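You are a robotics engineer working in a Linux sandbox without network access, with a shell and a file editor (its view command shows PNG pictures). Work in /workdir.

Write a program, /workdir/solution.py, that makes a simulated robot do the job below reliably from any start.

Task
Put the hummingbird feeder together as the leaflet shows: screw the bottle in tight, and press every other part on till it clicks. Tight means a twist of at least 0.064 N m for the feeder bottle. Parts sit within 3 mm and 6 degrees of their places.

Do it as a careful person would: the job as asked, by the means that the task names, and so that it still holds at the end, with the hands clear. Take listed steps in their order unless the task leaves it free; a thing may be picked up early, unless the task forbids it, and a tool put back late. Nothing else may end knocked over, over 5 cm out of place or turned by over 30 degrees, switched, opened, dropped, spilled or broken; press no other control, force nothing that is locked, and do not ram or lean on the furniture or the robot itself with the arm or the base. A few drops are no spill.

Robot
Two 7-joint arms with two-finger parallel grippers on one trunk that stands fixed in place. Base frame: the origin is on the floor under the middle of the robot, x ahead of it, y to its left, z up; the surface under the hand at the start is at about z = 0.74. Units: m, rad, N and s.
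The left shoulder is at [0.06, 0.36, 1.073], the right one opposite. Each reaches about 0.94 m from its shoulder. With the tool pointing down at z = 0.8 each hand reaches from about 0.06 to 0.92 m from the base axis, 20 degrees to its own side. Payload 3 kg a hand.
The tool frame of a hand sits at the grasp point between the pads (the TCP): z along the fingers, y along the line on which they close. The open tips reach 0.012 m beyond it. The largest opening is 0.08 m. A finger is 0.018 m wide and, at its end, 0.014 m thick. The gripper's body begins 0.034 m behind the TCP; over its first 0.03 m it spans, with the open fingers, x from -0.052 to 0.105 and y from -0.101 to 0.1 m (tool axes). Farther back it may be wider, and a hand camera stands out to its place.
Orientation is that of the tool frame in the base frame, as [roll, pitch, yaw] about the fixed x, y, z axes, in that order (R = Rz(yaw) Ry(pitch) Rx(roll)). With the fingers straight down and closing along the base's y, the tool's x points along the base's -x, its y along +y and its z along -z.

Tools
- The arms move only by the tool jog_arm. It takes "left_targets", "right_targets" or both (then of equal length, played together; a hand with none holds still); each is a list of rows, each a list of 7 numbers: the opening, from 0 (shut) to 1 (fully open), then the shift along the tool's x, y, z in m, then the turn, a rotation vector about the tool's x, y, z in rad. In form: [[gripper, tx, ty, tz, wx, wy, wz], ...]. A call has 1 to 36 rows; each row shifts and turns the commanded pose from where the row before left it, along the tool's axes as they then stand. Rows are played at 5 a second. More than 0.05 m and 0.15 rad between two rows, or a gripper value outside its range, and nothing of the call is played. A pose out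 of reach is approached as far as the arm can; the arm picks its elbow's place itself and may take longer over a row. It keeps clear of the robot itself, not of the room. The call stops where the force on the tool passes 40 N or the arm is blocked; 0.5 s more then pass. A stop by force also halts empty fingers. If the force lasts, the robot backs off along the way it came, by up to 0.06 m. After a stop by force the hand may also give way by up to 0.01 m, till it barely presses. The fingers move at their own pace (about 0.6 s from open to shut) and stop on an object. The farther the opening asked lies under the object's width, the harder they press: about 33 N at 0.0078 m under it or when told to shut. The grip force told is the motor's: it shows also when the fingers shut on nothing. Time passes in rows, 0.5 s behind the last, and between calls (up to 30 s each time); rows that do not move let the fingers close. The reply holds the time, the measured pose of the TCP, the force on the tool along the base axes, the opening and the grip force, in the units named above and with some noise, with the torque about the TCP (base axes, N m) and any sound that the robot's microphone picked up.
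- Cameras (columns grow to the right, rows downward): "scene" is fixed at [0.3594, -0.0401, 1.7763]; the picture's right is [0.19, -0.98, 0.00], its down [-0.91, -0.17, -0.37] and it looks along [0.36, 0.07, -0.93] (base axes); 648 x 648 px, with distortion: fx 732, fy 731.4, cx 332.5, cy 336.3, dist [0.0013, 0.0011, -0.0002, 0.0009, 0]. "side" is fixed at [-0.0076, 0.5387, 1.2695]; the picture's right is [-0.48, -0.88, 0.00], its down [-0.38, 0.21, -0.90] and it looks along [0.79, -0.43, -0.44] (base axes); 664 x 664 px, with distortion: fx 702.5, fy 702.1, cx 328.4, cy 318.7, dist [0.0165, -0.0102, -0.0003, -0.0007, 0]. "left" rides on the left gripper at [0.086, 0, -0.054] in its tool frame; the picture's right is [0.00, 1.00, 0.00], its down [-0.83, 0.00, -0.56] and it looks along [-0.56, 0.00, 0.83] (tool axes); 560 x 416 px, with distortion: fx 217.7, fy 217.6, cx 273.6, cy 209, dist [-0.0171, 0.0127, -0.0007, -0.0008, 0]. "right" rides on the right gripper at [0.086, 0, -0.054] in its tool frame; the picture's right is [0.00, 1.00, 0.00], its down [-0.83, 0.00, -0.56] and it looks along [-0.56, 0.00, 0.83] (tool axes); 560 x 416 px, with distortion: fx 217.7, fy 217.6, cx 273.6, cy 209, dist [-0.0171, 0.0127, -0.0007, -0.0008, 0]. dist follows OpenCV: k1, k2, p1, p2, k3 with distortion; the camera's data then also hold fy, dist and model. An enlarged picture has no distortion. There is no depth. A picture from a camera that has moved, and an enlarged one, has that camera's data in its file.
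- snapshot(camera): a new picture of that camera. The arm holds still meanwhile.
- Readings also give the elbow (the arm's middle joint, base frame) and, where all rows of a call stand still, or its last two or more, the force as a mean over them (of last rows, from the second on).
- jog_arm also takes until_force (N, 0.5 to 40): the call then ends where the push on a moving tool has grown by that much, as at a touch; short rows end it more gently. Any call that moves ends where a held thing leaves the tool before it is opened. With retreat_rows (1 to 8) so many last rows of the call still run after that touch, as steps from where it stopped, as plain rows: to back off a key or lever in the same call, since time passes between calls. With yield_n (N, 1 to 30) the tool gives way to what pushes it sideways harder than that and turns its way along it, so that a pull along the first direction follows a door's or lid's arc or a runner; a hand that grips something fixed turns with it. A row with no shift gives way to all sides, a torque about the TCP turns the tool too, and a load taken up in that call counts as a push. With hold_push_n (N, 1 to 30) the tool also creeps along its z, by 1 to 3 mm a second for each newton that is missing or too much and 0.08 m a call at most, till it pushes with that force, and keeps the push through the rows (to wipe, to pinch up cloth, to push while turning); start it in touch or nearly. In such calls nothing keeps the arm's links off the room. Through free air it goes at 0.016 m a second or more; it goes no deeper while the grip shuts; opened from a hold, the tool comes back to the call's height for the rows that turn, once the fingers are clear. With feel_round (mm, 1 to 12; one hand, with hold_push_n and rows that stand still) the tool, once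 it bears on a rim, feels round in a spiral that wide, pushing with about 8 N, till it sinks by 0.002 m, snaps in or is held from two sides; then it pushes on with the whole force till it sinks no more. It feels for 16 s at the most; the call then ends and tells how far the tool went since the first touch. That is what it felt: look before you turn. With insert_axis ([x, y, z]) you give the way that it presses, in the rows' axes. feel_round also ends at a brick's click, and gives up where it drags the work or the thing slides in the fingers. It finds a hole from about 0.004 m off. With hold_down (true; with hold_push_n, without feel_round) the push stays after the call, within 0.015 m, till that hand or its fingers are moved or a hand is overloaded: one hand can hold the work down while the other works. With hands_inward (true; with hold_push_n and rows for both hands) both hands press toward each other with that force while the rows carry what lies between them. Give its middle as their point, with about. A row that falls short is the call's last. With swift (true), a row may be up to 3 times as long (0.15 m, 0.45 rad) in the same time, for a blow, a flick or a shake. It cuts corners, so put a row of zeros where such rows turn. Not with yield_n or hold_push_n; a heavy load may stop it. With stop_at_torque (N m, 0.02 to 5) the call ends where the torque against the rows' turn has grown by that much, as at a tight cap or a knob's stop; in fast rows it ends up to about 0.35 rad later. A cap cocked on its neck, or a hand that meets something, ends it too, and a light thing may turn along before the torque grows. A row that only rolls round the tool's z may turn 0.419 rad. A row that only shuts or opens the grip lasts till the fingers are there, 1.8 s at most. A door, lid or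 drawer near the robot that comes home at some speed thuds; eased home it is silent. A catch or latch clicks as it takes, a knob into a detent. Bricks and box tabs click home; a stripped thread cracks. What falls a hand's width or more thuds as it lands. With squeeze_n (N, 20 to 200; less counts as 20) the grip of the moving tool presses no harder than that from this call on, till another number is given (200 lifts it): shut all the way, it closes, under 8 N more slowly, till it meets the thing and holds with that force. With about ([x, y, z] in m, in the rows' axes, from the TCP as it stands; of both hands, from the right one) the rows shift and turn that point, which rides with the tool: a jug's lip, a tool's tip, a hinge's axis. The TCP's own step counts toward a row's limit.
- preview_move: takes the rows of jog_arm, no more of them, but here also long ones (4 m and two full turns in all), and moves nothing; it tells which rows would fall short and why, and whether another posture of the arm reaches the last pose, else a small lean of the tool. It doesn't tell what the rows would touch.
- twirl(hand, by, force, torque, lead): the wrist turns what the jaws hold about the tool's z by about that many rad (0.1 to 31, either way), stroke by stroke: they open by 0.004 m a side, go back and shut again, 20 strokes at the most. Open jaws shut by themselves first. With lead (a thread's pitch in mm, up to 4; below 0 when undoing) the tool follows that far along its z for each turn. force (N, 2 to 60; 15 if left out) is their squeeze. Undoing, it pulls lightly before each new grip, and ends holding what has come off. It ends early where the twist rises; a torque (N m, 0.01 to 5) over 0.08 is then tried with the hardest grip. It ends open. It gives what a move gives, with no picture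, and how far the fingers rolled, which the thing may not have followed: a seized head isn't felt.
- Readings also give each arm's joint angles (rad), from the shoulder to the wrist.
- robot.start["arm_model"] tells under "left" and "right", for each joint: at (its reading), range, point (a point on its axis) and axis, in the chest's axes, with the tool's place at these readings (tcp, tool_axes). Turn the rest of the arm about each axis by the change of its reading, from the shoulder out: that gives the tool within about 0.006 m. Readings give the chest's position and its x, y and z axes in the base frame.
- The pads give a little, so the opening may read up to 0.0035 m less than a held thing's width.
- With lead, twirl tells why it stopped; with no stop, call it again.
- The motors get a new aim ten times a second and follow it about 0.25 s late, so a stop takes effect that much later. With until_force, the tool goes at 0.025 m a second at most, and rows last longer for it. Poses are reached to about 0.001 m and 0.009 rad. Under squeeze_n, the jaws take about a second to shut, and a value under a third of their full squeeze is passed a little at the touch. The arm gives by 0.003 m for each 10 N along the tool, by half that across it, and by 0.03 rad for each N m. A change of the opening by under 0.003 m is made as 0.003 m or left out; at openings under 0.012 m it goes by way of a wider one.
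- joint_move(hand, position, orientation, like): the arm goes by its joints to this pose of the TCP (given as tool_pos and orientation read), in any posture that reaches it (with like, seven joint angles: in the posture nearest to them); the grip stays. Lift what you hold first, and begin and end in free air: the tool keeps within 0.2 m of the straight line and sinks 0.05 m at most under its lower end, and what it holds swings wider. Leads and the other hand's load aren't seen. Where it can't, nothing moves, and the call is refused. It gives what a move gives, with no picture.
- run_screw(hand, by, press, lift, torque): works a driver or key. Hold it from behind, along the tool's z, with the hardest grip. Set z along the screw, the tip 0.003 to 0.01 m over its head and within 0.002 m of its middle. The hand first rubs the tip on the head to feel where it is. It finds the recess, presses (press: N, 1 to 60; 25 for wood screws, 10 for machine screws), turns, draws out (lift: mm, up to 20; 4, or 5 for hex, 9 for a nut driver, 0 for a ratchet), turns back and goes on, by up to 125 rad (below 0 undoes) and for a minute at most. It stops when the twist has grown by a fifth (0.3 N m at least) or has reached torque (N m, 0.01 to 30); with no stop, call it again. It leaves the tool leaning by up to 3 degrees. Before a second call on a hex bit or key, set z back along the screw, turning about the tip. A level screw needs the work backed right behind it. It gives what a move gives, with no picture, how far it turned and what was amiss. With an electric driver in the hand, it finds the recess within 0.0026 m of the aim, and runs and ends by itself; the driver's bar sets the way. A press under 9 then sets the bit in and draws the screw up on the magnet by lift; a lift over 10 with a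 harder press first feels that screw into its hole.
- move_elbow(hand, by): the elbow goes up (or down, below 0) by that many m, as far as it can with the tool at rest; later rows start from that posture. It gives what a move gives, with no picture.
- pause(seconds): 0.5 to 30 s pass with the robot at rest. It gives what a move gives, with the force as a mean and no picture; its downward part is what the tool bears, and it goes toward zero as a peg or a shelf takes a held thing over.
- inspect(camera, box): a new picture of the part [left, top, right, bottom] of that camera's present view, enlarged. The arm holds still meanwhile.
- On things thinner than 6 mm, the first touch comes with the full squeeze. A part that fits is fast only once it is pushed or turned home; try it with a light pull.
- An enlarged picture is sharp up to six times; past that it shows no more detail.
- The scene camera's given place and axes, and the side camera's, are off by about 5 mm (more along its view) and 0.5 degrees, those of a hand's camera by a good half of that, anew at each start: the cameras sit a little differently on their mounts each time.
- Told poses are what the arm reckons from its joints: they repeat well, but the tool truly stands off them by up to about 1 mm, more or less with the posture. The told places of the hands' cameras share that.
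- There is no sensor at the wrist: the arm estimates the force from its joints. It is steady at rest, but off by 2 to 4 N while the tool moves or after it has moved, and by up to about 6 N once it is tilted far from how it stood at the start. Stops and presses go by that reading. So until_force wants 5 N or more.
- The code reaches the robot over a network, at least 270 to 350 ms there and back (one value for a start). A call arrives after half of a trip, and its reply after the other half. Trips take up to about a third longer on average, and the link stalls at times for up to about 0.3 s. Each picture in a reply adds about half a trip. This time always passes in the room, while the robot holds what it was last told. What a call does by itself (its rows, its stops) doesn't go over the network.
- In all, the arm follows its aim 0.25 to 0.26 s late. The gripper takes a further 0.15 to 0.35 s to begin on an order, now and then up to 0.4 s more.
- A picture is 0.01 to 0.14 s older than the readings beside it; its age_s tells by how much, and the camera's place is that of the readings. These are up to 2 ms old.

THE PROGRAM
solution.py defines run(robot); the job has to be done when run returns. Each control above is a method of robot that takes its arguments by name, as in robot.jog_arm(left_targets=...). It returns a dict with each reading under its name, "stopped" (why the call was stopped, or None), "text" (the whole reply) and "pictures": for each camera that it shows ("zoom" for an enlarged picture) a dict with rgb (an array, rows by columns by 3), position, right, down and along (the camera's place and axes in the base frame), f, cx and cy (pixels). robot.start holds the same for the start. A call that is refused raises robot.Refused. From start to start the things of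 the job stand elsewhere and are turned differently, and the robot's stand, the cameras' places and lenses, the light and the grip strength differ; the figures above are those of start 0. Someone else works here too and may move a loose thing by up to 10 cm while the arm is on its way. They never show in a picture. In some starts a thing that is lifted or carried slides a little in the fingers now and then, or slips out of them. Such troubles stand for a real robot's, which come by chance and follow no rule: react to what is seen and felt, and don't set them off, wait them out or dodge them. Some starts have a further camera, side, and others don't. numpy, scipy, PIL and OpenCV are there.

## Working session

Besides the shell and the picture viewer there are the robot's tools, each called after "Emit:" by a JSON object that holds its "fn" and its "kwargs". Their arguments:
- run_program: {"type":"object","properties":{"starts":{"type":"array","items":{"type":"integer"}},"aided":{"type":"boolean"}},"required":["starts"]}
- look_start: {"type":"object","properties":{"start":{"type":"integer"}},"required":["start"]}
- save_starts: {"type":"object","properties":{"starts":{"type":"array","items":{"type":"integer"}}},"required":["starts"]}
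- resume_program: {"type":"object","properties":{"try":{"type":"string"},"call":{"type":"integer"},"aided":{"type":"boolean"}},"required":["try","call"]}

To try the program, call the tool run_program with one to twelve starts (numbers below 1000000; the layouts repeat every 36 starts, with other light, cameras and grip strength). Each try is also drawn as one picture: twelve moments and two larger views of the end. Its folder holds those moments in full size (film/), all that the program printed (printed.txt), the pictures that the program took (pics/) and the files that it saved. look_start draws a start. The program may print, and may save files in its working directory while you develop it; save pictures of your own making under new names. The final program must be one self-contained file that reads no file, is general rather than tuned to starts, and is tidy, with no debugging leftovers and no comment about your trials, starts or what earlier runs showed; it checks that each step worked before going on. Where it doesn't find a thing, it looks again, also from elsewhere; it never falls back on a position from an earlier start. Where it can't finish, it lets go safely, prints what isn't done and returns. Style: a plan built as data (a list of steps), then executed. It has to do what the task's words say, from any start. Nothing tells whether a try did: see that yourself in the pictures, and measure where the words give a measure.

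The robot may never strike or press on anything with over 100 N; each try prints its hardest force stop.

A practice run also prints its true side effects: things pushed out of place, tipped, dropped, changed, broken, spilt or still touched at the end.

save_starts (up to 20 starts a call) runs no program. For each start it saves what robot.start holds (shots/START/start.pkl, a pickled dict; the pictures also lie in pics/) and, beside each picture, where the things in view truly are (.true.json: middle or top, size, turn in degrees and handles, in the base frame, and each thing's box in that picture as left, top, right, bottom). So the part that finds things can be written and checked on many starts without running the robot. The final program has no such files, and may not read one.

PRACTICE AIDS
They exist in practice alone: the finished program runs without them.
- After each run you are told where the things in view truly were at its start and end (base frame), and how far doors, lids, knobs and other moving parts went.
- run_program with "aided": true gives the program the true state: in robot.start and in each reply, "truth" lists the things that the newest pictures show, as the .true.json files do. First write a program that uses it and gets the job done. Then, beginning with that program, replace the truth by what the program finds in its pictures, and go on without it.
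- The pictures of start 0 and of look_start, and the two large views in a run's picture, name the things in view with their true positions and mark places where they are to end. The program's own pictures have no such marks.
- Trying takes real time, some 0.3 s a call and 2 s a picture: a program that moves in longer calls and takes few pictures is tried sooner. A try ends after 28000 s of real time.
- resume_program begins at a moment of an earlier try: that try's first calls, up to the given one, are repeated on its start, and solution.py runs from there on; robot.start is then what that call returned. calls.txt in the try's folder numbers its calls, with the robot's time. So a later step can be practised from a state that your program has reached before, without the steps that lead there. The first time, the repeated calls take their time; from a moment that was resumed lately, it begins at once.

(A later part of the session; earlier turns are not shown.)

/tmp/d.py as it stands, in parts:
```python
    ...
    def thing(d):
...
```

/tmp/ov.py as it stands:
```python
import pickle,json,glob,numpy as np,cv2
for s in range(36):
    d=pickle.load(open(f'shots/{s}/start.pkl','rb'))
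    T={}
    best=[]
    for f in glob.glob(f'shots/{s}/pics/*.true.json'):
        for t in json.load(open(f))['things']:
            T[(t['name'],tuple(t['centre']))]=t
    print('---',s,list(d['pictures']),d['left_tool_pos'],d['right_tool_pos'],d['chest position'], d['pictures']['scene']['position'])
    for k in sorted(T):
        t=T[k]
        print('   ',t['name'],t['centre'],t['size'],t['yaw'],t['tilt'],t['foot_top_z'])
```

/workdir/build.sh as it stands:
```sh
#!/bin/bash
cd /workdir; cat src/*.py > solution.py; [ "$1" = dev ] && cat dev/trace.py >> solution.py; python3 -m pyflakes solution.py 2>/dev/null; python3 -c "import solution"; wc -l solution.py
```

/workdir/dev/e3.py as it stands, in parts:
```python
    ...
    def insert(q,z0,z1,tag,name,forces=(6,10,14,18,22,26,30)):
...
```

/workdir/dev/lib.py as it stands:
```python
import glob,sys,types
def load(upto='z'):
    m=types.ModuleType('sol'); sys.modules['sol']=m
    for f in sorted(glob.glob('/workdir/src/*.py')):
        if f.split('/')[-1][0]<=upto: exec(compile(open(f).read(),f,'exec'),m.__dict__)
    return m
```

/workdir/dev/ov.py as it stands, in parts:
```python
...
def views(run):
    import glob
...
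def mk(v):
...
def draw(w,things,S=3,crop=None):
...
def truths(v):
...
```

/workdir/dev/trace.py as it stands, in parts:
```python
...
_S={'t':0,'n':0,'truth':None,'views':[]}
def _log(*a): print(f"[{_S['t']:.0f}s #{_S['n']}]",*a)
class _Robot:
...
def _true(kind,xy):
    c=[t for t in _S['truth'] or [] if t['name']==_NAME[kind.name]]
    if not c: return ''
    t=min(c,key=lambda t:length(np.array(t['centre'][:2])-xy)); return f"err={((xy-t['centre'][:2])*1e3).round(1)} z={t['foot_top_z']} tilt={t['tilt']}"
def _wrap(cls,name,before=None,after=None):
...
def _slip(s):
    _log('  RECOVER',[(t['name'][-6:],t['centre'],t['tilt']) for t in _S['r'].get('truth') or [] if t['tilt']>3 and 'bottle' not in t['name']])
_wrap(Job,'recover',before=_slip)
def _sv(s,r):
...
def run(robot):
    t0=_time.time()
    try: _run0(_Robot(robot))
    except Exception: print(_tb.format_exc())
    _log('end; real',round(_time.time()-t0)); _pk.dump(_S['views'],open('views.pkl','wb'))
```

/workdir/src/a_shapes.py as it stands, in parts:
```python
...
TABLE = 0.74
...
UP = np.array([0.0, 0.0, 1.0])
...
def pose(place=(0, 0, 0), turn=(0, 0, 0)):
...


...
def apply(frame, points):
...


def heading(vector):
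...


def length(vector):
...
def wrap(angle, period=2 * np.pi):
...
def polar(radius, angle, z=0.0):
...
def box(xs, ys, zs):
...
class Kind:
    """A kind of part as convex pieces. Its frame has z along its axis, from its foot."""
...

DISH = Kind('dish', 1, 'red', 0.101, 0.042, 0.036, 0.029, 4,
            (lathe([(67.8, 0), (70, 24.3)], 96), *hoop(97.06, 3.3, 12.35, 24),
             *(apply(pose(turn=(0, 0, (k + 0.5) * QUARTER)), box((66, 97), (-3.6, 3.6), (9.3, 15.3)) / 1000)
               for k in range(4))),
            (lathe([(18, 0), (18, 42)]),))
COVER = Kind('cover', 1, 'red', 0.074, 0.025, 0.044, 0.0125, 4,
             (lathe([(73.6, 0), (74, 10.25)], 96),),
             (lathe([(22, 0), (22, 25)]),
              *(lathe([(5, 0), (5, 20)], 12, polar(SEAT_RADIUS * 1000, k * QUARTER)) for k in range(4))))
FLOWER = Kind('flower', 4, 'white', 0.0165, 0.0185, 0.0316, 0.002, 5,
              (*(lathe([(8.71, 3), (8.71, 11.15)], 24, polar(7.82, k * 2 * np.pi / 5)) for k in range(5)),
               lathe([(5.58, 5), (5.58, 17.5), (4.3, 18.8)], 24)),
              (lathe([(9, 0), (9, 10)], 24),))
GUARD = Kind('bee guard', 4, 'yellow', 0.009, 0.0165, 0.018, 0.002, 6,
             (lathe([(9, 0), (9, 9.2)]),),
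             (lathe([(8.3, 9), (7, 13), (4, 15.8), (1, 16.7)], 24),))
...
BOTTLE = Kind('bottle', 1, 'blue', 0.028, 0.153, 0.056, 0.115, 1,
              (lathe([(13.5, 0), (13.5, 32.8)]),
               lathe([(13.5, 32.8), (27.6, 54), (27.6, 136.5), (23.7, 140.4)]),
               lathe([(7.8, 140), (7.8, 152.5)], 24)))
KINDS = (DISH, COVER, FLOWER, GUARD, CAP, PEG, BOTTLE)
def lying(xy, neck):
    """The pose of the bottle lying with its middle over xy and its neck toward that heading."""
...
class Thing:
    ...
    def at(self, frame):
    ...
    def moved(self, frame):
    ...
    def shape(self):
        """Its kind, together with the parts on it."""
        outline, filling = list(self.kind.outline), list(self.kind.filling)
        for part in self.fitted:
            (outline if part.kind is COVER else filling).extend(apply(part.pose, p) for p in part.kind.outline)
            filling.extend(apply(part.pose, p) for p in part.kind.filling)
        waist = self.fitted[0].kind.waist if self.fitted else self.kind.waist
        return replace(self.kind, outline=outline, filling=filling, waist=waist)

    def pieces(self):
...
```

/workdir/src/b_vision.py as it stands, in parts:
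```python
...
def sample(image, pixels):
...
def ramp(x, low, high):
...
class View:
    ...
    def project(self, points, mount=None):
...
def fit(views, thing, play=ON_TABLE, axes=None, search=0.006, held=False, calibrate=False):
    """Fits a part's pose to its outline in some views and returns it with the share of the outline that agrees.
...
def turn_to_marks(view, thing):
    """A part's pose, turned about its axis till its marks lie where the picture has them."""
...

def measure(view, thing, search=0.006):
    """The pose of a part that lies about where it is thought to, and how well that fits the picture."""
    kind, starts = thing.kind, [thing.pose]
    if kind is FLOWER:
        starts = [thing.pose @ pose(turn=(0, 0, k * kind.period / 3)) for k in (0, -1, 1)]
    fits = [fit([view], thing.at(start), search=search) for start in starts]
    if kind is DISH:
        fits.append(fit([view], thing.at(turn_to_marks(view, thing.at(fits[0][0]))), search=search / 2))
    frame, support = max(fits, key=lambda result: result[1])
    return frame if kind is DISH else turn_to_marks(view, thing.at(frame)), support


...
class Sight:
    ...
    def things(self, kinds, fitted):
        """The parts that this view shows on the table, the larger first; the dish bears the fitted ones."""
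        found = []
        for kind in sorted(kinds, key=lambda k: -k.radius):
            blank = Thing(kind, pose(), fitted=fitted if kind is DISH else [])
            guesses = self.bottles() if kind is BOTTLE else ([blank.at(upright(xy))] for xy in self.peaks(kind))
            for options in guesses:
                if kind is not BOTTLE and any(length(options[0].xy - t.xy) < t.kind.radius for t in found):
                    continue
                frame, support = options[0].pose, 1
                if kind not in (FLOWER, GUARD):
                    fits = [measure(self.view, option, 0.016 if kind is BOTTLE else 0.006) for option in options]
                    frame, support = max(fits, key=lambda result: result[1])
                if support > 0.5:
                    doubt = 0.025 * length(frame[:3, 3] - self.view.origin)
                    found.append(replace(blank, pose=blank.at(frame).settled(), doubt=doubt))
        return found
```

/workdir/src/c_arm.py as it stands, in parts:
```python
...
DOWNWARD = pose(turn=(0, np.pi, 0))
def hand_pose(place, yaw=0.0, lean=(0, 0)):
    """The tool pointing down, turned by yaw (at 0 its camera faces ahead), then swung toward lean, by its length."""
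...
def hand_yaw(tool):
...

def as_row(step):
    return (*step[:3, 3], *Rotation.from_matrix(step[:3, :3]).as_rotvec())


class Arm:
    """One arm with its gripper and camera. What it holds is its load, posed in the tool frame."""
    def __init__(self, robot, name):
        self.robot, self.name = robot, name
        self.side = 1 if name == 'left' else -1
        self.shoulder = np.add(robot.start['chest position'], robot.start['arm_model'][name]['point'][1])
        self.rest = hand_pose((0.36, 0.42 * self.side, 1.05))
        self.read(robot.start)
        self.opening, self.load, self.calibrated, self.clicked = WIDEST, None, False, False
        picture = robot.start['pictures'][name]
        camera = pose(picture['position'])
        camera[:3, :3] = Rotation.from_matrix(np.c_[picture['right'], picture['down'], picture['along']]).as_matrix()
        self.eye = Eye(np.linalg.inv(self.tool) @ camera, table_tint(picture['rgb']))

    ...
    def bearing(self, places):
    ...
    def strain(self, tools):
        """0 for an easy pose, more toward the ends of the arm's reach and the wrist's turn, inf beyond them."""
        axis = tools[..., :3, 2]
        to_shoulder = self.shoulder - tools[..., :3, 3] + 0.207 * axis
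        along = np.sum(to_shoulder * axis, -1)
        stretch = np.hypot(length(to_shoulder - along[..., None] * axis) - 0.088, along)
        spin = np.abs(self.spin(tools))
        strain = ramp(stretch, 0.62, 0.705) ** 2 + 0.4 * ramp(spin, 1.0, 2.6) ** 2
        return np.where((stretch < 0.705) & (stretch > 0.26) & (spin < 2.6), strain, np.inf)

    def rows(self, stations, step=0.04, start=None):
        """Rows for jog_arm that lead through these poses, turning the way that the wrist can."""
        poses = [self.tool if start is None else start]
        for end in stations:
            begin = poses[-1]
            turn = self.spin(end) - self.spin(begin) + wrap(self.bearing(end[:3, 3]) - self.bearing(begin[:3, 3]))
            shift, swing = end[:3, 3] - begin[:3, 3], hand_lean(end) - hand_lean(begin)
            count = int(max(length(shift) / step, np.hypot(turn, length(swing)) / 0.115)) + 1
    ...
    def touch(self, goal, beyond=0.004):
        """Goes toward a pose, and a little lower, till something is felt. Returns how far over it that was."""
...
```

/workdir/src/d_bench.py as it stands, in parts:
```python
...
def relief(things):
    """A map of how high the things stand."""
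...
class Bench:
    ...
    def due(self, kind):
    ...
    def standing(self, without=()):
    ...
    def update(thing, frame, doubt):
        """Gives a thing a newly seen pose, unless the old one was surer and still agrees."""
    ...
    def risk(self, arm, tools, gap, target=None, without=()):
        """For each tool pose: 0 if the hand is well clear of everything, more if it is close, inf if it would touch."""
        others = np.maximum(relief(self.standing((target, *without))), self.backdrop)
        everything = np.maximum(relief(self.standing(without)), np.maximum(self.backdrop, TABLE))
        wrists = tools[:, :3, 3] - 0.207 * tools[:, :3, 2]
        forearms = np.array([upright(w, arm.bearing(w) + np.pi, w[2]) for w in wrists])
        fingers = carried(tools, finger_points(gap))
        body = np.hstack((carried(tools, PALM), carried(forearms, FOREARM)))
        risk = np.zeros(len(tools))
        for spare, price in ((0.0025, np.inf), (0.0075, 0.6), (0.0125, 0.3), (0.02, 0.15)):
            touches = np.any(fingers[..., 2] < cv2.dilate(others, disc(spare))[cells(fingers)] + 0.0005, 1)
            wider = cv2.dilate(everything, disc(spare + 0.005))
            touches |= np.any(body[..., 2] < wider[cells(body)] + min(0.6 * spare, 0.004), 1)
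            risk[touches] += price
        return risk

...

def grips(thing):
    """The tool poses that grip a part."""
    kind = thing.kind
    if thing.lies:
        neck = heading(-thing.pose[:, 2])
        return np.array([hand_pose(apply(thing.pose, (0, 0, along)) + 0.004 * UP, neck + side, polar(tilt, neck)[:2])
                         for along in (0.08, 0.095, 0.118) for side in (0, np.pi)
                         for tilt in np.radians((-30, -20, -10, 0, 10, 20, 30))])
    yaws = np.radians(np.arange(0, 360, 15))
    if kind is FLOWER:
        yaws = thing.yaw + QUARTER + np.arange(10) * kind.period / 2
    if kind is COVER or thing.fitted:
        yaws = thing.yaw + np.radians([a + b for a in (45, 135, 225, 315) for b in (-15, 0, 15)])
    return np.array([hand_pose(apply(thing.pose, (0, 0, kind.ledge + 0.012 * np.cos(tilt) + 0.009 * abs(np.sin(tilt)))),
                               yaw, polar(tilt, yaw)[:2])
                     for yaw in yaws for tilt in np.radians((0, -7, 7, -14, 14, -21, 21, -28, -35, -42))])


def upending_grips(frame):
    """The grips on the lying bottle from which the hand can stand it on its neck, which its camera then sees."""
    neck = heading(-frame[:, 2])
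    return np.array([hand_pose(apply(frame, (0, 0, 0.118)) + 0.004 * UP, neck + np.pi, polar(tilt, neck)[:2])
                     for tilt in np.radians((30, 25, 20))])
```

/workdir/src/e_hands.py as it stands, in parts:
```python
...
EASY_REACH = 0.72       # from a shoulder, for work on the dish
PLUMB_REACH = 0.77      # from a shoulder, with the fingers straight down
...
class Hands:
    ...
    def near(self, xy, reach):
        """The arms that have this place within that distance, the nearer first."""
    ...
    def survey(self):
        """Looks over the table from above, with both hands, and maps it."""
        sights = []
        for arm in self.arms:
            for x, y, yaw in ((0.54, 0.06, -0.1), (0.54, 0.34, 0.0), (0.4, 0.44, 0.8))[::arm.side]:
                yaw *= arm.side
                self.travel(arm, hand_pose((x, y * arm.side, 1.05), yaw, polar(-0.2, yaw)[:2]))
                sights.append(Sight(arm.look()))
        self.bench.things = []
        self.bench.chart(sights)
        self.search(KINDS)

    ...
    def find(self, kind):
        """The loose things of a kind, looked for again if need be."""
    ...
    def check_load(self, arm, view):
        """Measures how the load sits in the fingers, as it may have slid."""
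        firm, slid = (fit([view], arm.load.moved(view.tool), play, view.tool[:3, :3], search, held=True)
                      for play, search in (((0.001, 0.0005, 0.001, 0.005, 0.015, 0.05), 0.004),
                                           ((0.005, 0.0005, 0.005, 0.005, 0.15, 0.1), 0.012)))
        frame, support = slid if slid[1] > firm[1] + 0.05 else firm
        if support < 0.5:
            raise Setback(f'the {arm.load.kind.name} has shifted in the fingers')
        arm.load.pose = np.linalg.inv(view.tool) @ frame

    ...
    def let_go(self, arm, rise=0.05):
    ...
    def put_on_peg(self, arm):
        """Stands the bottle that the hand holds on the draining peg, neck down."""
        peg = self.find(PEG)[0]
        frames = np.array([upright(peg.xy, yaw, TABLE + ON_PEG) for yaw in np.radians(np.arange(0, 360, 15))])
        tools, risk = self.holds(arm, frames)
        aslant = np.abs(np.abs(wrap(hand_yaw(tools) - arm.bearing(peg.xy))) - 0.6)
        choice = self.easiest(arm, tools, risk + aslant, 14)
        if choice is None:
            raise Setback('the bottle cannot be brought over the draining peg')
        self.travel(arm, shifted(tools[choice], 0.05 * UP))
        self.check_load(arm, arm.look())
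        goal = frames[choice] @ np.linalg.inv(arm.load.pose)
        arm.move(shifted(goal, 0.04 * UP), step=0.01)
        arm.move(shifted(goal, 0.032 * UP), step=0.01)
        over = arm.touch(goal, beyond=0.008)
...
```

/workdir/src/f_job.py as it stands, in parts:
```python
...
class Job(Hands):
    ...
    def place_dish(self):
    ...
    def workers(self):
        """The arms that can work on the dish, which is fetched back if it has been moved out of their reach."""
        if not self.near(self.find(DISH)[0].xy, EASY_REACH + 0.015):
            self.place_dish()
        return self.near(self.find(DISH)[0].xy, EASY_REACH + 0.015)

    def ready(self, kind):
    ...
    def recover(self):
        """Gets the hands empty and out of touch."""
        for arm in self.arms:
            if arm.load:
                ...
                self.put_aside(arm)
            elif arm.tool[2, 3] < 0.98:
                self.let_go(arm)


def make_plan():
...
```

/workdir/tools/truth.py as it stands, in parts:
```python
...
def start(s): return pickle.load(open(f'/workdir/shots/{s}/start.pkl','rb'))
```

```bash
cd /workdir && python3 - <<'E'
import sys; sys.path.insert(0,'tools'); from sub import sub
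sub('src/a_shapes.py',
("DISH = Kind('dish', 1, 'red', 0.101, 0.042, 0.036, 0.029, 4,","DISH = Kind('dish', 1, 'red', 0.101, 0.042, 0.036, 0.018, 4,"),
("""        outline, filling = list(self.kind.outline), list(self.kind.filling)
        for part in self.fitted:
            (outline if part.kind is COVER else filling).extend(apply(part.pose, p) for p in part.kind.outline)
            filling.extend(apply(part.pose, p) for p in part.kind.filling)
        waist = self.fitted[0].kind.waist if self.fitted else self.kind.waist
        return replace(self.kind, outline=outline, filling=filling, waist=waist)
""","""        shape = replace(self.kind, outline=list(self.kind.outline), filling=list(self.kind.filling))
        for part in self.fitted:
            if part.kind is COVER:
                shape = replace(shape, waist=COVER.waist, ledge=part.pose[2, 3] + COVER.ledge)
            edges = shape.outline if part.kind is COVER else shape.filling
            edges.extend(apply(part.pose, piece) for piece in part.kind.outline)
            shape.filling.extend(apply(part.pose, piece) for piece in part.kind.filling)
        return shape
"""))
sub('src/b_vision.py',
("""    kind, starts = thing.kind, [thing.pose]
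    if kind is FLOWER:
        starts = [thing.pose @ pose(turn=(0, 0, k * kind.period / 3)) for k in (0, -1, 1)]
    fits = [fit([view], thing.at(start), search=search) for start in starts]
    if kind is DISH:
        fits.append(fit([view], thing.at(turn_to_marks(view, thing.at(fits[0][0]))), search=search / 2))
    frame, support = max(fits, key=lambda result: result[1])
    return frame if kind is DISH else turn_to_marks(view, thing.at(frame)), support
""","""    kind = thing.kind
    frame, support = fit([view], thing, search=search)
    if kind is DISH:
        frame, support = best_of([(frame, support), fit([view], thing.at(turn_to_marks(view, thing.at(frame))))])
        return frame, support
    for _ in range(2 * (kind is FLOWER)):
        starts = [frame @ pose(turn=(0, 0, k * kind.period / 4)) for k in range(4) if support < 0.9]
        frame, support = best_of([(frame, support), *(fit([view], thing.at(start), search=0.004) for start in starts)])
    return turn_to_marks(view, thing.at(frame)), support
"""),
("def measure(view, thing, search=0.006):","""def best_of(fits):
    return max(fits, key=lambda result: result[1])


def measure(view, thing, search=0.006):"""),
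("""                    fits = [measure(self.view, option, 0.016 if kind is BOTTLE else 0.006) for option in options]
                    frame, support = max(fits, key=lambda result: result[1])
""","""                    search = 0.016 if kind is BOTTLE else 0.006
                    frame, support = best_of(measure(self.view, option, search) for option in options)
"""))
sub('src/b_vision.py',("""        frame, support = best_of([(frame, support), fit([view], thing.at(turn_to_marks(view, thing.at(frame))))])
        return frame, support
""","""        turned = thing.at(turn_to_marks(view, thing.at(frame)))
        return best_of([(frame, support), fit([view], turned, search=search / 2)])
"""))
sub('src/c_arm.py',
("self.rest = hand_pose((0.36, 0.42 * self.side, 1.05))","self.rest = hand_pose((0.36, 0.37 * self.side, 1.05))"),
('''        """0 for an easy pose, more toward the ends of the arm's reach and the wrist's turn, inf beyond them."""
        axis = tools[..., :3, 2]
        to_shoulder = self.shoulder - tools[..., :3, 3] + 0.207 * axis
        along = np.sum(to_shoulder * axis, -1)
        stretch = np.hypot(length(to_shoulder - along[..., None] * axis) - 0.088, along)
        spin = np.abs(self.spin(tools))
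        strain = ramp(stretch, 0.62, 0.705) ** 2 + 0.4 * ramp(spin, 1.0, 2.6) ** 2
        return np.where((stretch < 0.705) & (stretch > 0.26) & (spin < 2.6), strain, np.inf)
''','''        """0 for an easy pose, more toward the ends of the arm's reach and the wrist's turn, inf beyond them.

        The arm stays in the plane through its shoulder and the tool's axis, so a tool that leans sideways swings
        the elbow out, to where the cameras do not see. That is allowed for a few centimetres only.
        """
        axis = tools[..., :3, 2]
        wrist = tools[..., :3, 3] - 0.207 * axis - self.shoulder
        wrist = wrist - 0.088 * across(wrist, axis)
        stretch = length(wrist)
        bend = np.sqrt(np.maximum(0.327 ** 2 - (stretch / 2 - 0.0238 / stretch) ** 2, 0))
        outward = self.side * across(np.cross(UP, wrist), UP)
        swing = bend * np.sum(across(-axis, wrist / stretch[..., None]) * outward, -1)
        spin = np.abs(self.spin(tools))
        strain = ramp(stretch, 0.62, 0.705) ** 2 + 0.4 * ramp(spin, 1.0, 2.6) ** 2 + ramp(swing, 0.02, 0.06)
        return np.where((stretch < 0.705) & (stretch > 0.26) & (spin < 2.6) & (swing < 0.06), strain, np.inf)
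'''),
("def as_row(step):",'''def across(vectors, axes):
    """The directions of what is left of vectors, square to those unit axes."""
    rest = vectors - np.sum(vectors * axes, -1, keepdims=True) * axes
    return rest / (length(rest)[..., None] + 1e-9)


def as_row(step):'''))
sub('src/d_bench.py',
("""        others = np.maximum(relief(self.standing((target, *without))), self.backdrop)
        everything = np.maximum(relief(self.standing(without)), np.maximum(self.backdrop, TABLE))
""","""        ground = np.maximum(self.backdrop, TABLE)
        others = np.maximum(relief(self.standing((target, *without))), ground)
        everything = np.maximum(relief(self.standing(without)), ground)
"""),
("""    kind = thing.kind
    if thing.lies:
        neck = heading(-thing.pose[:, 2])
        return np.array([hand_pose(apply(thing.pose, (0, 0, along)) + 0.004 * UP, neck + side, polar(tilt, neck)[:2])
                         for along in (0.08, 0.095, 0.118) for side in (0, np.pi)
                         for tilt in np.radians((-30, -20, -10, 0, 10, 20, 30))])
""","""    kind = thing.shape()
    if thing.lies:
        return np.array([grip_across(thing.pose, along, tilt, roll, side)
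                         for along in (0.08, 0.095, 0.118) for side in (0, np.pi) for roll in (0, -0.17, 0.17, -0.33, 0.33)
                         for tilt in np.radians((-30, -20, -10, 0, 10, 20, 30))])
"""),
("    if kind is FLOWER:\n        yaws","    if thing.kind is FLOWER:\n        yaws"),
("    if kind is COVER or thing.fitted:","    if thing.kind is COVER or thing.fitted:"),
("def grips(thing):",'''def grip_across(frame, along, tilt, roll=0.0, side=np.pi):
    """A grip on a lying part, that far from its foot: the fingers tilted toward the foot and rolled about the part."""
    axes = pose(apply(frame, (0, 0, along)), heading(-frame[:, 2]) * UP) @ pose(turn=(roll, 0, 0))
    return axes @ pose(0.004 * UP, (0, -tilt, 0)) @ pose(turn=side * UP) @ DOWNWARD


def grips(thing):'''),
("""    neck = heading(-frame[:, 2])
    return np.array([hand_pose(apply(frame, (0, 0, 0.118)) + 0.004 * UP, neck + np.pi, polar(tilt, neck)[:2])
                     for tilt in np.radians((30, 25, 20))])""","""    return np.array([grip_across(frame, 0.118, tilt) for tilt in np.radians((30, 25, 20))])"""))
sub('src/e_hands.py',
("(0.4, 0.44, 0.8))[::arm.side]","(0.44, 0.34, 1.1))[::arm.side]"),
("hand_pose((x, y * arm.side, 1.05), yaw, polar(-0.2, yaw)[:2])","hand_pose((x, y * arm.side, 1.05), yaw, (-0.2 * np.cos(yaw), 0))"),
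("aslant = np.abs(np.abs(wrap(hand_yaw(tools) - arm.bearing(peg.xy))) - 0.6)","aslant = 2 * np.abs(wrap(hand_yaw(tools) - arm.bearing(peg.xy)) - 0.55 * arm.side)"),
("""        firm, slid = (fit([view], arm.load.moved(view.tool), play, view.tool[:3, :3], search, held=True)
                      for play, search in (((0.001, 0.0005, 0.001, 0.005, 0.015, 0.05), 0.004),
                                           ((0.005, 0.0005, 0.005, 0.005, 0.15, 0.1), 0.012)))
        frame, support = slid if slid[1] > firm[1] + 0.05 else firm
        if support < 0.5:
""","""        def from_guess(shift, play):
            guess = arm.load.moved(view.tool @ pose(shift))
            return fit([view], guess, play, view.tool[:3, :3], 0.004, held=True)

        frame, support = from_guess((0, 0, 0), (0.001, 0.0005, 0.001, 0.005, 0.015, 0.1))
        slid = best_of(from_guess((x, 0, z), (0.002, 0.0005, 0.003, 0.005, 0.08, 0.15))
                       for x, z in ((0, 0), (0, 0.004), (0, 0.008), (-0.004, 0), (0.004, 0)))
        if slid[1] > support + 0.08:
            frame, support = slid
        if support < 0.5:
"""))
sub('src/f_job.py',
("""        if not self.near(self.find(DISH)[0].xy, EASY_REACH + 0.015):
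            self.place_dish()
        return self.near(self.find(DISH)[0].xy, EASY_REACH + 0.015)
""","""        reach = 0.015 + (EASY_REACH if self.bench.due(GUARD) else PLUMB_REACH)
        if not self.near(self.find(DISH)[0].xy, reach):
            self.place_dish()
        return self.near(self.find(DISH)[0].xy, reach)
"""),
('''        """Gets the hands empty and out of touch."""
''','''        """Gets the hands empty and out of touch, and looks for what has got lost."""
'''),
("""            elif arm.tool[2, 3] < 0.98:
                self.let_go(arm)
""","""            elif arm.tool[2, 3] < 0.98:
                self.let_go(arm)
        self.search(KINDS, min(self.arms, key=lambda arm: arm.tool[2, 3]).tool[:2, 3])
"""))
sub('dev/trace.py',
("""def _log(*a): print(f"[{_S['t']:.0f}s #{_S['n']}]",*a)""","""_LOG=[]
def _log(*a): _LOG.append(' '.join([f"[{_S['t']:.0f}s #{_S['n']}]",*map(str,a)]))
_print=print
def print(*a):
    _log(*a)
    if not str(a[0]).startswith(('done','confirm')): _print(str(a[0])[:110])"""),
("            extra=[","            if 'right_elbow' in r and r['right_elbow'][1]<_S.get('ey',0): _S['ey']=r['right_elbow'][1]; _S['eyn']=_S['n']\n            extra=["),
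("tilt={t['tilt']}","tilt={t.get('tilt')}"),
("""[(t['name'][-6:],t['centre'],t['tilt']) for t in _S['r'].get('truth') or [] if t['tilt']>3 and 'bottle' not in t['name']])""","""[(t['name'][-6:],t['centre'],t['tilt']) for t in _S['truth'] or [] if t.get('tilt',0)>3 and 'bottle' not in t['name']])"""),
("_wrap(Job,'recover',before=_slip)","_wrap(Job,'recover',after=lambda s,r:_slip(s))"),
("""    except Exception: print(_tb.format_exc())
    _log('end; real',round(_time.time()-t0)); _pk""","""    except Exception: _log(_tb.format_exc()); _print(_tb.format_exc()[-400:])
    _log('end; real',round(_time.time()-t0),'elbow',_S.get('ey'),_S.get('eyn')); open('log.txt','w').write('\\n'.join(_LOG)+'\\n'); _pk"""))
E
./build.sh dev; cat dev/t_fl.py; python3 - <<'E'
import sys; sys.path.insert(0,'/workdir/dev')
from lib import load
globals().update({k:v for k,v in load('f').__dict__.items() if not k.startswith('__')})
import pickle,types
np.set_printoptions(precision=3,suppress=True)
R=types.SimpleNamespace(start=pickle.load(open('/workdir/shots/3/start.pkl','rb')))
a=Arm(R,'right')
f=lying((0.63,-0.39),0.4); neck=0.4
old=hand_pose(apply(f, (0, 0, 0.118)) + 0.004 * UP, neck + np.pi, polar(np.radians(30), neck)[:2])
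print(np.abs(old-upending_grips(f)[0]).max())
for neck in np.arange(12)*np.pi/6:
    print(round(neck,2),a.strain(upending_grips(lying((0.63,-0.39),neck))))
peg=np.array([0.772,-0.179])
for s in (-0.9,-0.6,-0.3,0,0.3):
    print(s,a.strain(hand_pose((*peg,0.87),a.bearing(peg)+s,polar(np.radians(65),a.bearing(peg)+s)[:2])))
print(a.strain(a.rest), a.strain(hand_pose((0.44,-0.34,1.05),-1.1,(-0.2*np.cos(1.1),0))))
E
```

```text
1558 solution.py
import sys,time,glob; sys.path.insert(0,'/workdir/dev')
from ov import *
np.set_printoptions(precision=1,suppress=True,linewidth=200)
rng=np.random.default_rng(0)
class A: pass
for run in sys.argv[1:]:
    V=views(run); H=[];T=[];N=[]
    for n,v in V.items():
        if v['load'] and v['load'][0]=='flower':
            w=mk(v); res=[]
            for sh,tu in (((0,0,0),(0,0,0)),((0.003,0,0.002),(0,0,0)),((-0.003,0,-0.003),(0,0.1,0.25))):
                a=A(); a.load=w.load.at(pose(sh)@pose(turn=tu)@w.load.pose)
                try: Hands.check_load(None,a,w); res.append(a.load.pose)
                except Setback: res.append(w.load.pose*np.nan)
            s=fit([w],w.load.moved(w.tool),(0.001, 0.0005, 0.001, 0.005, 0.015, 0.05),w.tool[:3,:3],0.004,held=True)[1]
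            H.append(f"{s:.2f}:"+'/'.join(f"{length((r-w.load.pose)[:3,3])*1e3:.1f}" for r in res))
        elif not v['load'] and v['tool'][2,3]<0.83:
            w=mk(v)
            for t in truths(v):
                if t.kind is FLOWER and length(t.xy-w.tool[:2,3])<0.02 and t.pose[2,3]<0.745:
                    t0=time.time()
                    f,s=measure(w,t.at(shifted(t.pose,(0.004,-0.003,0))@pose(turn=(0,0,rng.uniform(0,6))))); dt=time.time()-t0
                    T.append(f"{s:.2f}:{length(t.at(f).xy-t.xy)*1e3:.1f},{np.degrees(wrap(t.at(f).yaw-t.yaw,FLOWER.period)):.0f}")
                    N.append(f"{measure(w,t.moved(pose((0.04,0.02,0))))[1]:.2f}")
    print(run,'held',' '.join(H),'\n   table',' '.join(T),'\n   absent',' '.join(N))
print(dt)
2.220446049250313e-16
0.0 [0.312 0.312 0.312]
0.52 [inf inf inf]
1.05 [inf inf inf]
1.57 [inf inf inf]
2.09 [  inf   inf 1.023]
2.62 [0.356 0.276 0.18 ]
3.14 [0.079 0.003 0.   ]
3.67 [0.002 0.    0.   ]
4.19 [0. 0. 0.]
4.71 [0. 0. 0.]
5.24 [0.014 0.014 0.014]
5.76 [0.113 0.113 0.113]
-0.9 0.07340166287321802
-0.6 0.02320808505470724
-0.3 0.0011395072361964447
0 0.0
0.3 inf
0.0 0.1374822772946286
```

```bash
cd /workdir && timeout 560 python3 dev/t_fl.py 017_start2 017_start5 017_start6 017_start8 017_start3
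```

```text
017_start2 held 0.88:0.9/1.2/1.9 0.91:1.0/1.3/2.1 0.71:1.3/1.4/1.1 
   table 0.98:0.9,-0 0.99:1.4,-0 0.99:1.2,0 0.99:0.9,-0 
   absent 0.27 0.00 0.00 0.00
017_start5 held 0.86:0.4/0.6/1.6 0.59:2.8/7.2/4.6 0.77:2.8/2.9/2.8 0.64:2.2/3.9/4.0 
   table 1.00:1.2,-0 0.96:1.7,0 0.60:1.9,29 0.61:2.4,24 0.99:0.9,-1 
   absent 0.20 0.19 0.22 0.00 0.00
017_start6 held 0.88:1.2/0.9/4.2 0.88:0.6/0.5/2.9 0.90:0.9/0.5/2.6 0.87:0.6/0.2/2.5 0.33:19.5/19.9/8.1 
   table 0.99:0.7,0 0.99:1.2,-1 1.00:1.4,-0 0.98:1.5,1 
   absent 0.00 0.00 0.00 0.00
017_start8 held 0.91:0.5/2.9/2.9 
   table 0.95:0.3,1 
   absent 0.00
017_start3 held 0.94:1.6/1.0/3.4 0.92:0.6/0.3/1.4 0.73:0.8/1.1/3.1 0.85:1.0/0.7/2.9 0.88:1.1/0.8/2.2 
   table 1.00:0.4,0 0.99:0.3,-0 0.94:1.0,2 1.00:0.4,-1 0.99:0.3,-0 
   absent 0.00 0.00 0.00 0.00 0.00
0.2986485958099365
```

```bash
cd /workdir && cat > /tmp/a.py <<'E'
import sys; sys.path.insert(0,'/workdir/dev')
from ov import *
V=views('017_start5'); ims=[]
for n,v in V.items():
    if not v['load'] and v['tool'][2,3]<0.83:
        w=mk(v)
        for t in truths(v):
            if t.kind is FLOWER and length(t.xy-w.tool[:2,3])<0.02 and t.pose[2,3]<0.745:
                f,s=measure(w,t); print(n,v['hand'],s,np.degrees(wrap(t.at(f).yaw-t.yaw,FLOWER.period)))
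                c=w.project(t.middle).astype(int)
                ims.append(draw(w,[(t.at(f),(255,0,255))],4,(c[0]-45,c[1]-45,c[0]+45,c[1]+45)))
cv2.imwrite('/tmp/ov.png',np.hstack(ims))
E
python3 /tmp/a.py; sed -n 45,86p runs/017_start5/printed.txt | cut -c1-200
```

```text
53 right 0.9818181818181818 -0.13495043925286807
70 right 0.972972972972973 -0.24182430035474903
87 right 0.926605504587156 -0.4300211695947126
104 right 0.9017857142857143 0.7015394998737962
110 right 0.972972972972973 -0.5324709078540052
[126s #67]   saw dish [ 0.606 -0.441] yaw -26.2 0.93 err=[0. 0.] z=[0.74, 0.782] tilt=0
confirm flower 0.98 [-0.0009  0.0006  0.0013] 1.4
done: press flower 1 on
[126s #67]  pick right flower [ 0.66   -0.1575]
[130s #70]   saw flower [ 0.6627 -0.1584] yaw 44.9 0.99 err=[0.7 1.6] z=[0.74, 0.758] tilt=0
[140s #75]   holds 0.0307 at [-0.2491 -0.0147 14.9995] lean 0 spin -1.27
[145s #78]    heldfit 0.31
[145s #78]    heldfit 0.31
setback (press flower 2 on): the flower has shifted in the fingers
[145s #78]   RECOVER []
[151s #81]   touch from [-0.2  0.4 24.9]
[155s #82]    jog right {'until_force': 6} [0.7392, -0.29, 0.755] f [-1.4, -0.1, -1.1] tz 0.09 gap 0.0307 the force on the tool changed by as much as w 
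[155s #82]   touched at [-0.7  0.3  0. ]
[158s #84]  put flower [ 0.74 -0.29]
[158s #84]  pick right flower [ 0.74 -0.29]
[160s #87]   saw flower [ 0.7409 -0.2865] yaw 118.5 0.53 err=[1.9 4.5] z=[0.74, 0.758] tilt=0
[170s #92]   holds 0.0307 at [-0.3467 -0.0147 13.2012] lean 0 spin 0.24
[173s #95]    heldfit 0.31
[173s #95]    heldfit 0.33
setback (press flower 2 on): the flower has shifted in the fingers
[173s #95]   RECOVER []
[178s #98]   touch from [ 0.   0.8 25.4]
[182s #99]    jog right {'until_force': 6} [0.7398, -0.2912, 0.7533] f [-0.2, 0.0, -0.7] tz 0.13 gap 0.0307 the force on the tool changed by as much as w 
[182s #99]   touched at [-0.1 -0.9  0.1]
[186s #101]  put flower [ 0.74 -0.29]
[186s #101]  pick right flower [ 0.74 -0.29]
[188s #104]  search ['flower']
setback (press flower 2 on): the flower is not where it was
[194s #107]   RECOVER []
[194s #107]  pick right flower [ 0.7475 -0.1875]
[198s #110]   saw flower [ 0.7473 -0.1871] yaw 12.1 0.86 err=[0.3 0.9] z=[0.74, 0.758] tilt=0
[208s #115]   holds 0.0307 at [-0.4755 -0.0147 14.598 ] lean 0 spin -0.51
[211s #118]    heldfit 0.18
[211s #118]    heldfit 0.21
setback (press flower 2 on): the flower has shifted in the fingers
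[211s #118]   RECOVER []
[217s #121]   touch from [-0.8  0.5 24.9]
[221s #122]    jog right {'until_force': 6} [0.7196, -0.1892, 0.7545] f [-0.4, -0.7, 0.9] tz 0.03 gap 0.0307 the force on the tool changed by as much as w 
[221s #122]   touched at [-0.3  1.3 -0.1]
[224s #124]  put flower [ 0.72 -0.19]
done: take the hands away
not done: press flower 2 on; press flower 3 on; press flower 4 on; press bee guard 1 on; press bee guard 2 on; press bee guard 3 on; press bee guard 4 on; lay the hanger cap ready; stand the bottle on
```

View /tmp/ov.png

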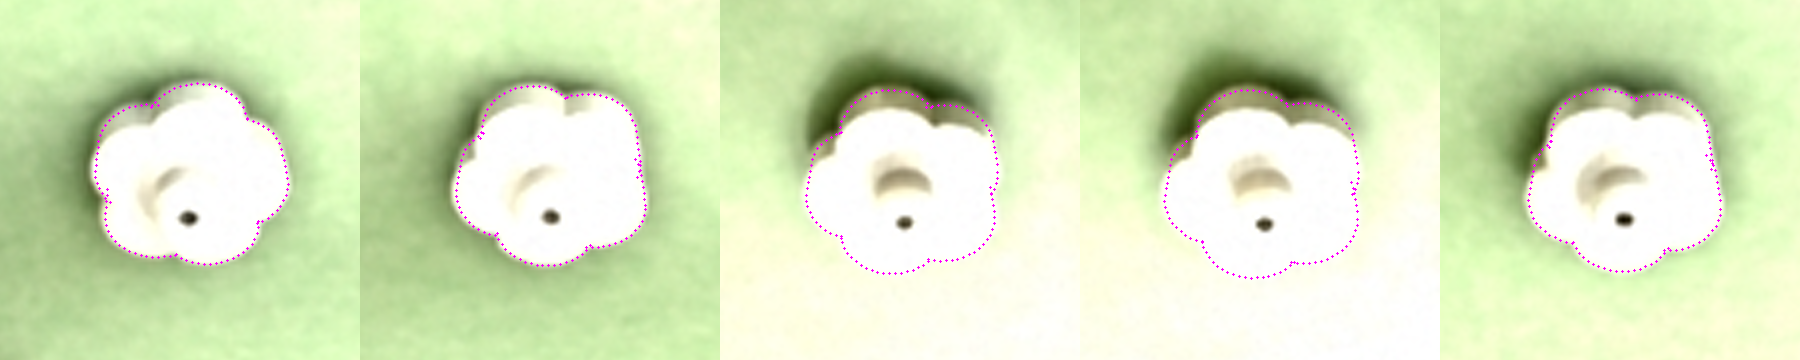

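```bash
cd /workdir && python3 - <<'E'
import sys; sys.path.insert(0,'tools'); from sub import sub
sub('src/b_vision.py',
("def best_of(fits):",'''def centred_on_hole(view, flower):
    """A flower's pose, shifted till the hole in its stem lies on the darkest dot nearby."""
    shifts = box(*[np.linspace(-0.008, 0.008, 33)] * 2, (0,))
    dot = [polar(0.0035 * (k > 0), k * np.pi / 4, FLOWER.height) for k in range(9)]
    light = sample(view.tints, view.project(apply(flower.pose, shifts[:, None] + dot)))[..., 2]
    return flower.pose @ pose(shifts[np.argmax(light[:, 1:].min(1) - light[:, 0])])


def best_of(fits):'''),
("""    for _ in range(2 * (kind is FLOWER)):
        starts = [frame @ pose(turn=(0, 0, k * kind.period / 4)) for k in range(4) if support < 0.9]
        frame, support = best_of([(frame, support), *(fit([view], thing.at(start), search=0.004) for start in starts)])
""","""    if kind is FLOWER:
        starts = [centred_on_hole(view, thing) @ pose(turn=(0, 0, k * kind.period / 4)) for k in range(4)]
        frame, support = best_of([(frame, support), *(fit([view], thing.at(start), search=0.003) for start in starts)])
"""))
E
timeout 560 python3 dev/t_fl.py 017_start2 017_start5 017_start6 | grep -v held; ./build.sh dev
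```

```text
   table 1.00:0.9,-0 0.99:1.4,-0 0.99:1.2,0 0.99:0.9,-0 
   absent 0.30 0.00 0.17 0.00
   table 1.00:1.2,-0 1.00:1.8,-0 0.95:1.8,-0 0.90:1.7,1 0.98:0.9,-1 
   absent 0.16 0.17 0.19 0.00 0.00
   table 0.99:0.8,0 1.00:1.2,-0 0.99:1.6,-0 1.00:1.6,0 
   absent 0.00 0.00 0.00 0.00
0.2817049026489258
1566 solution.py
```

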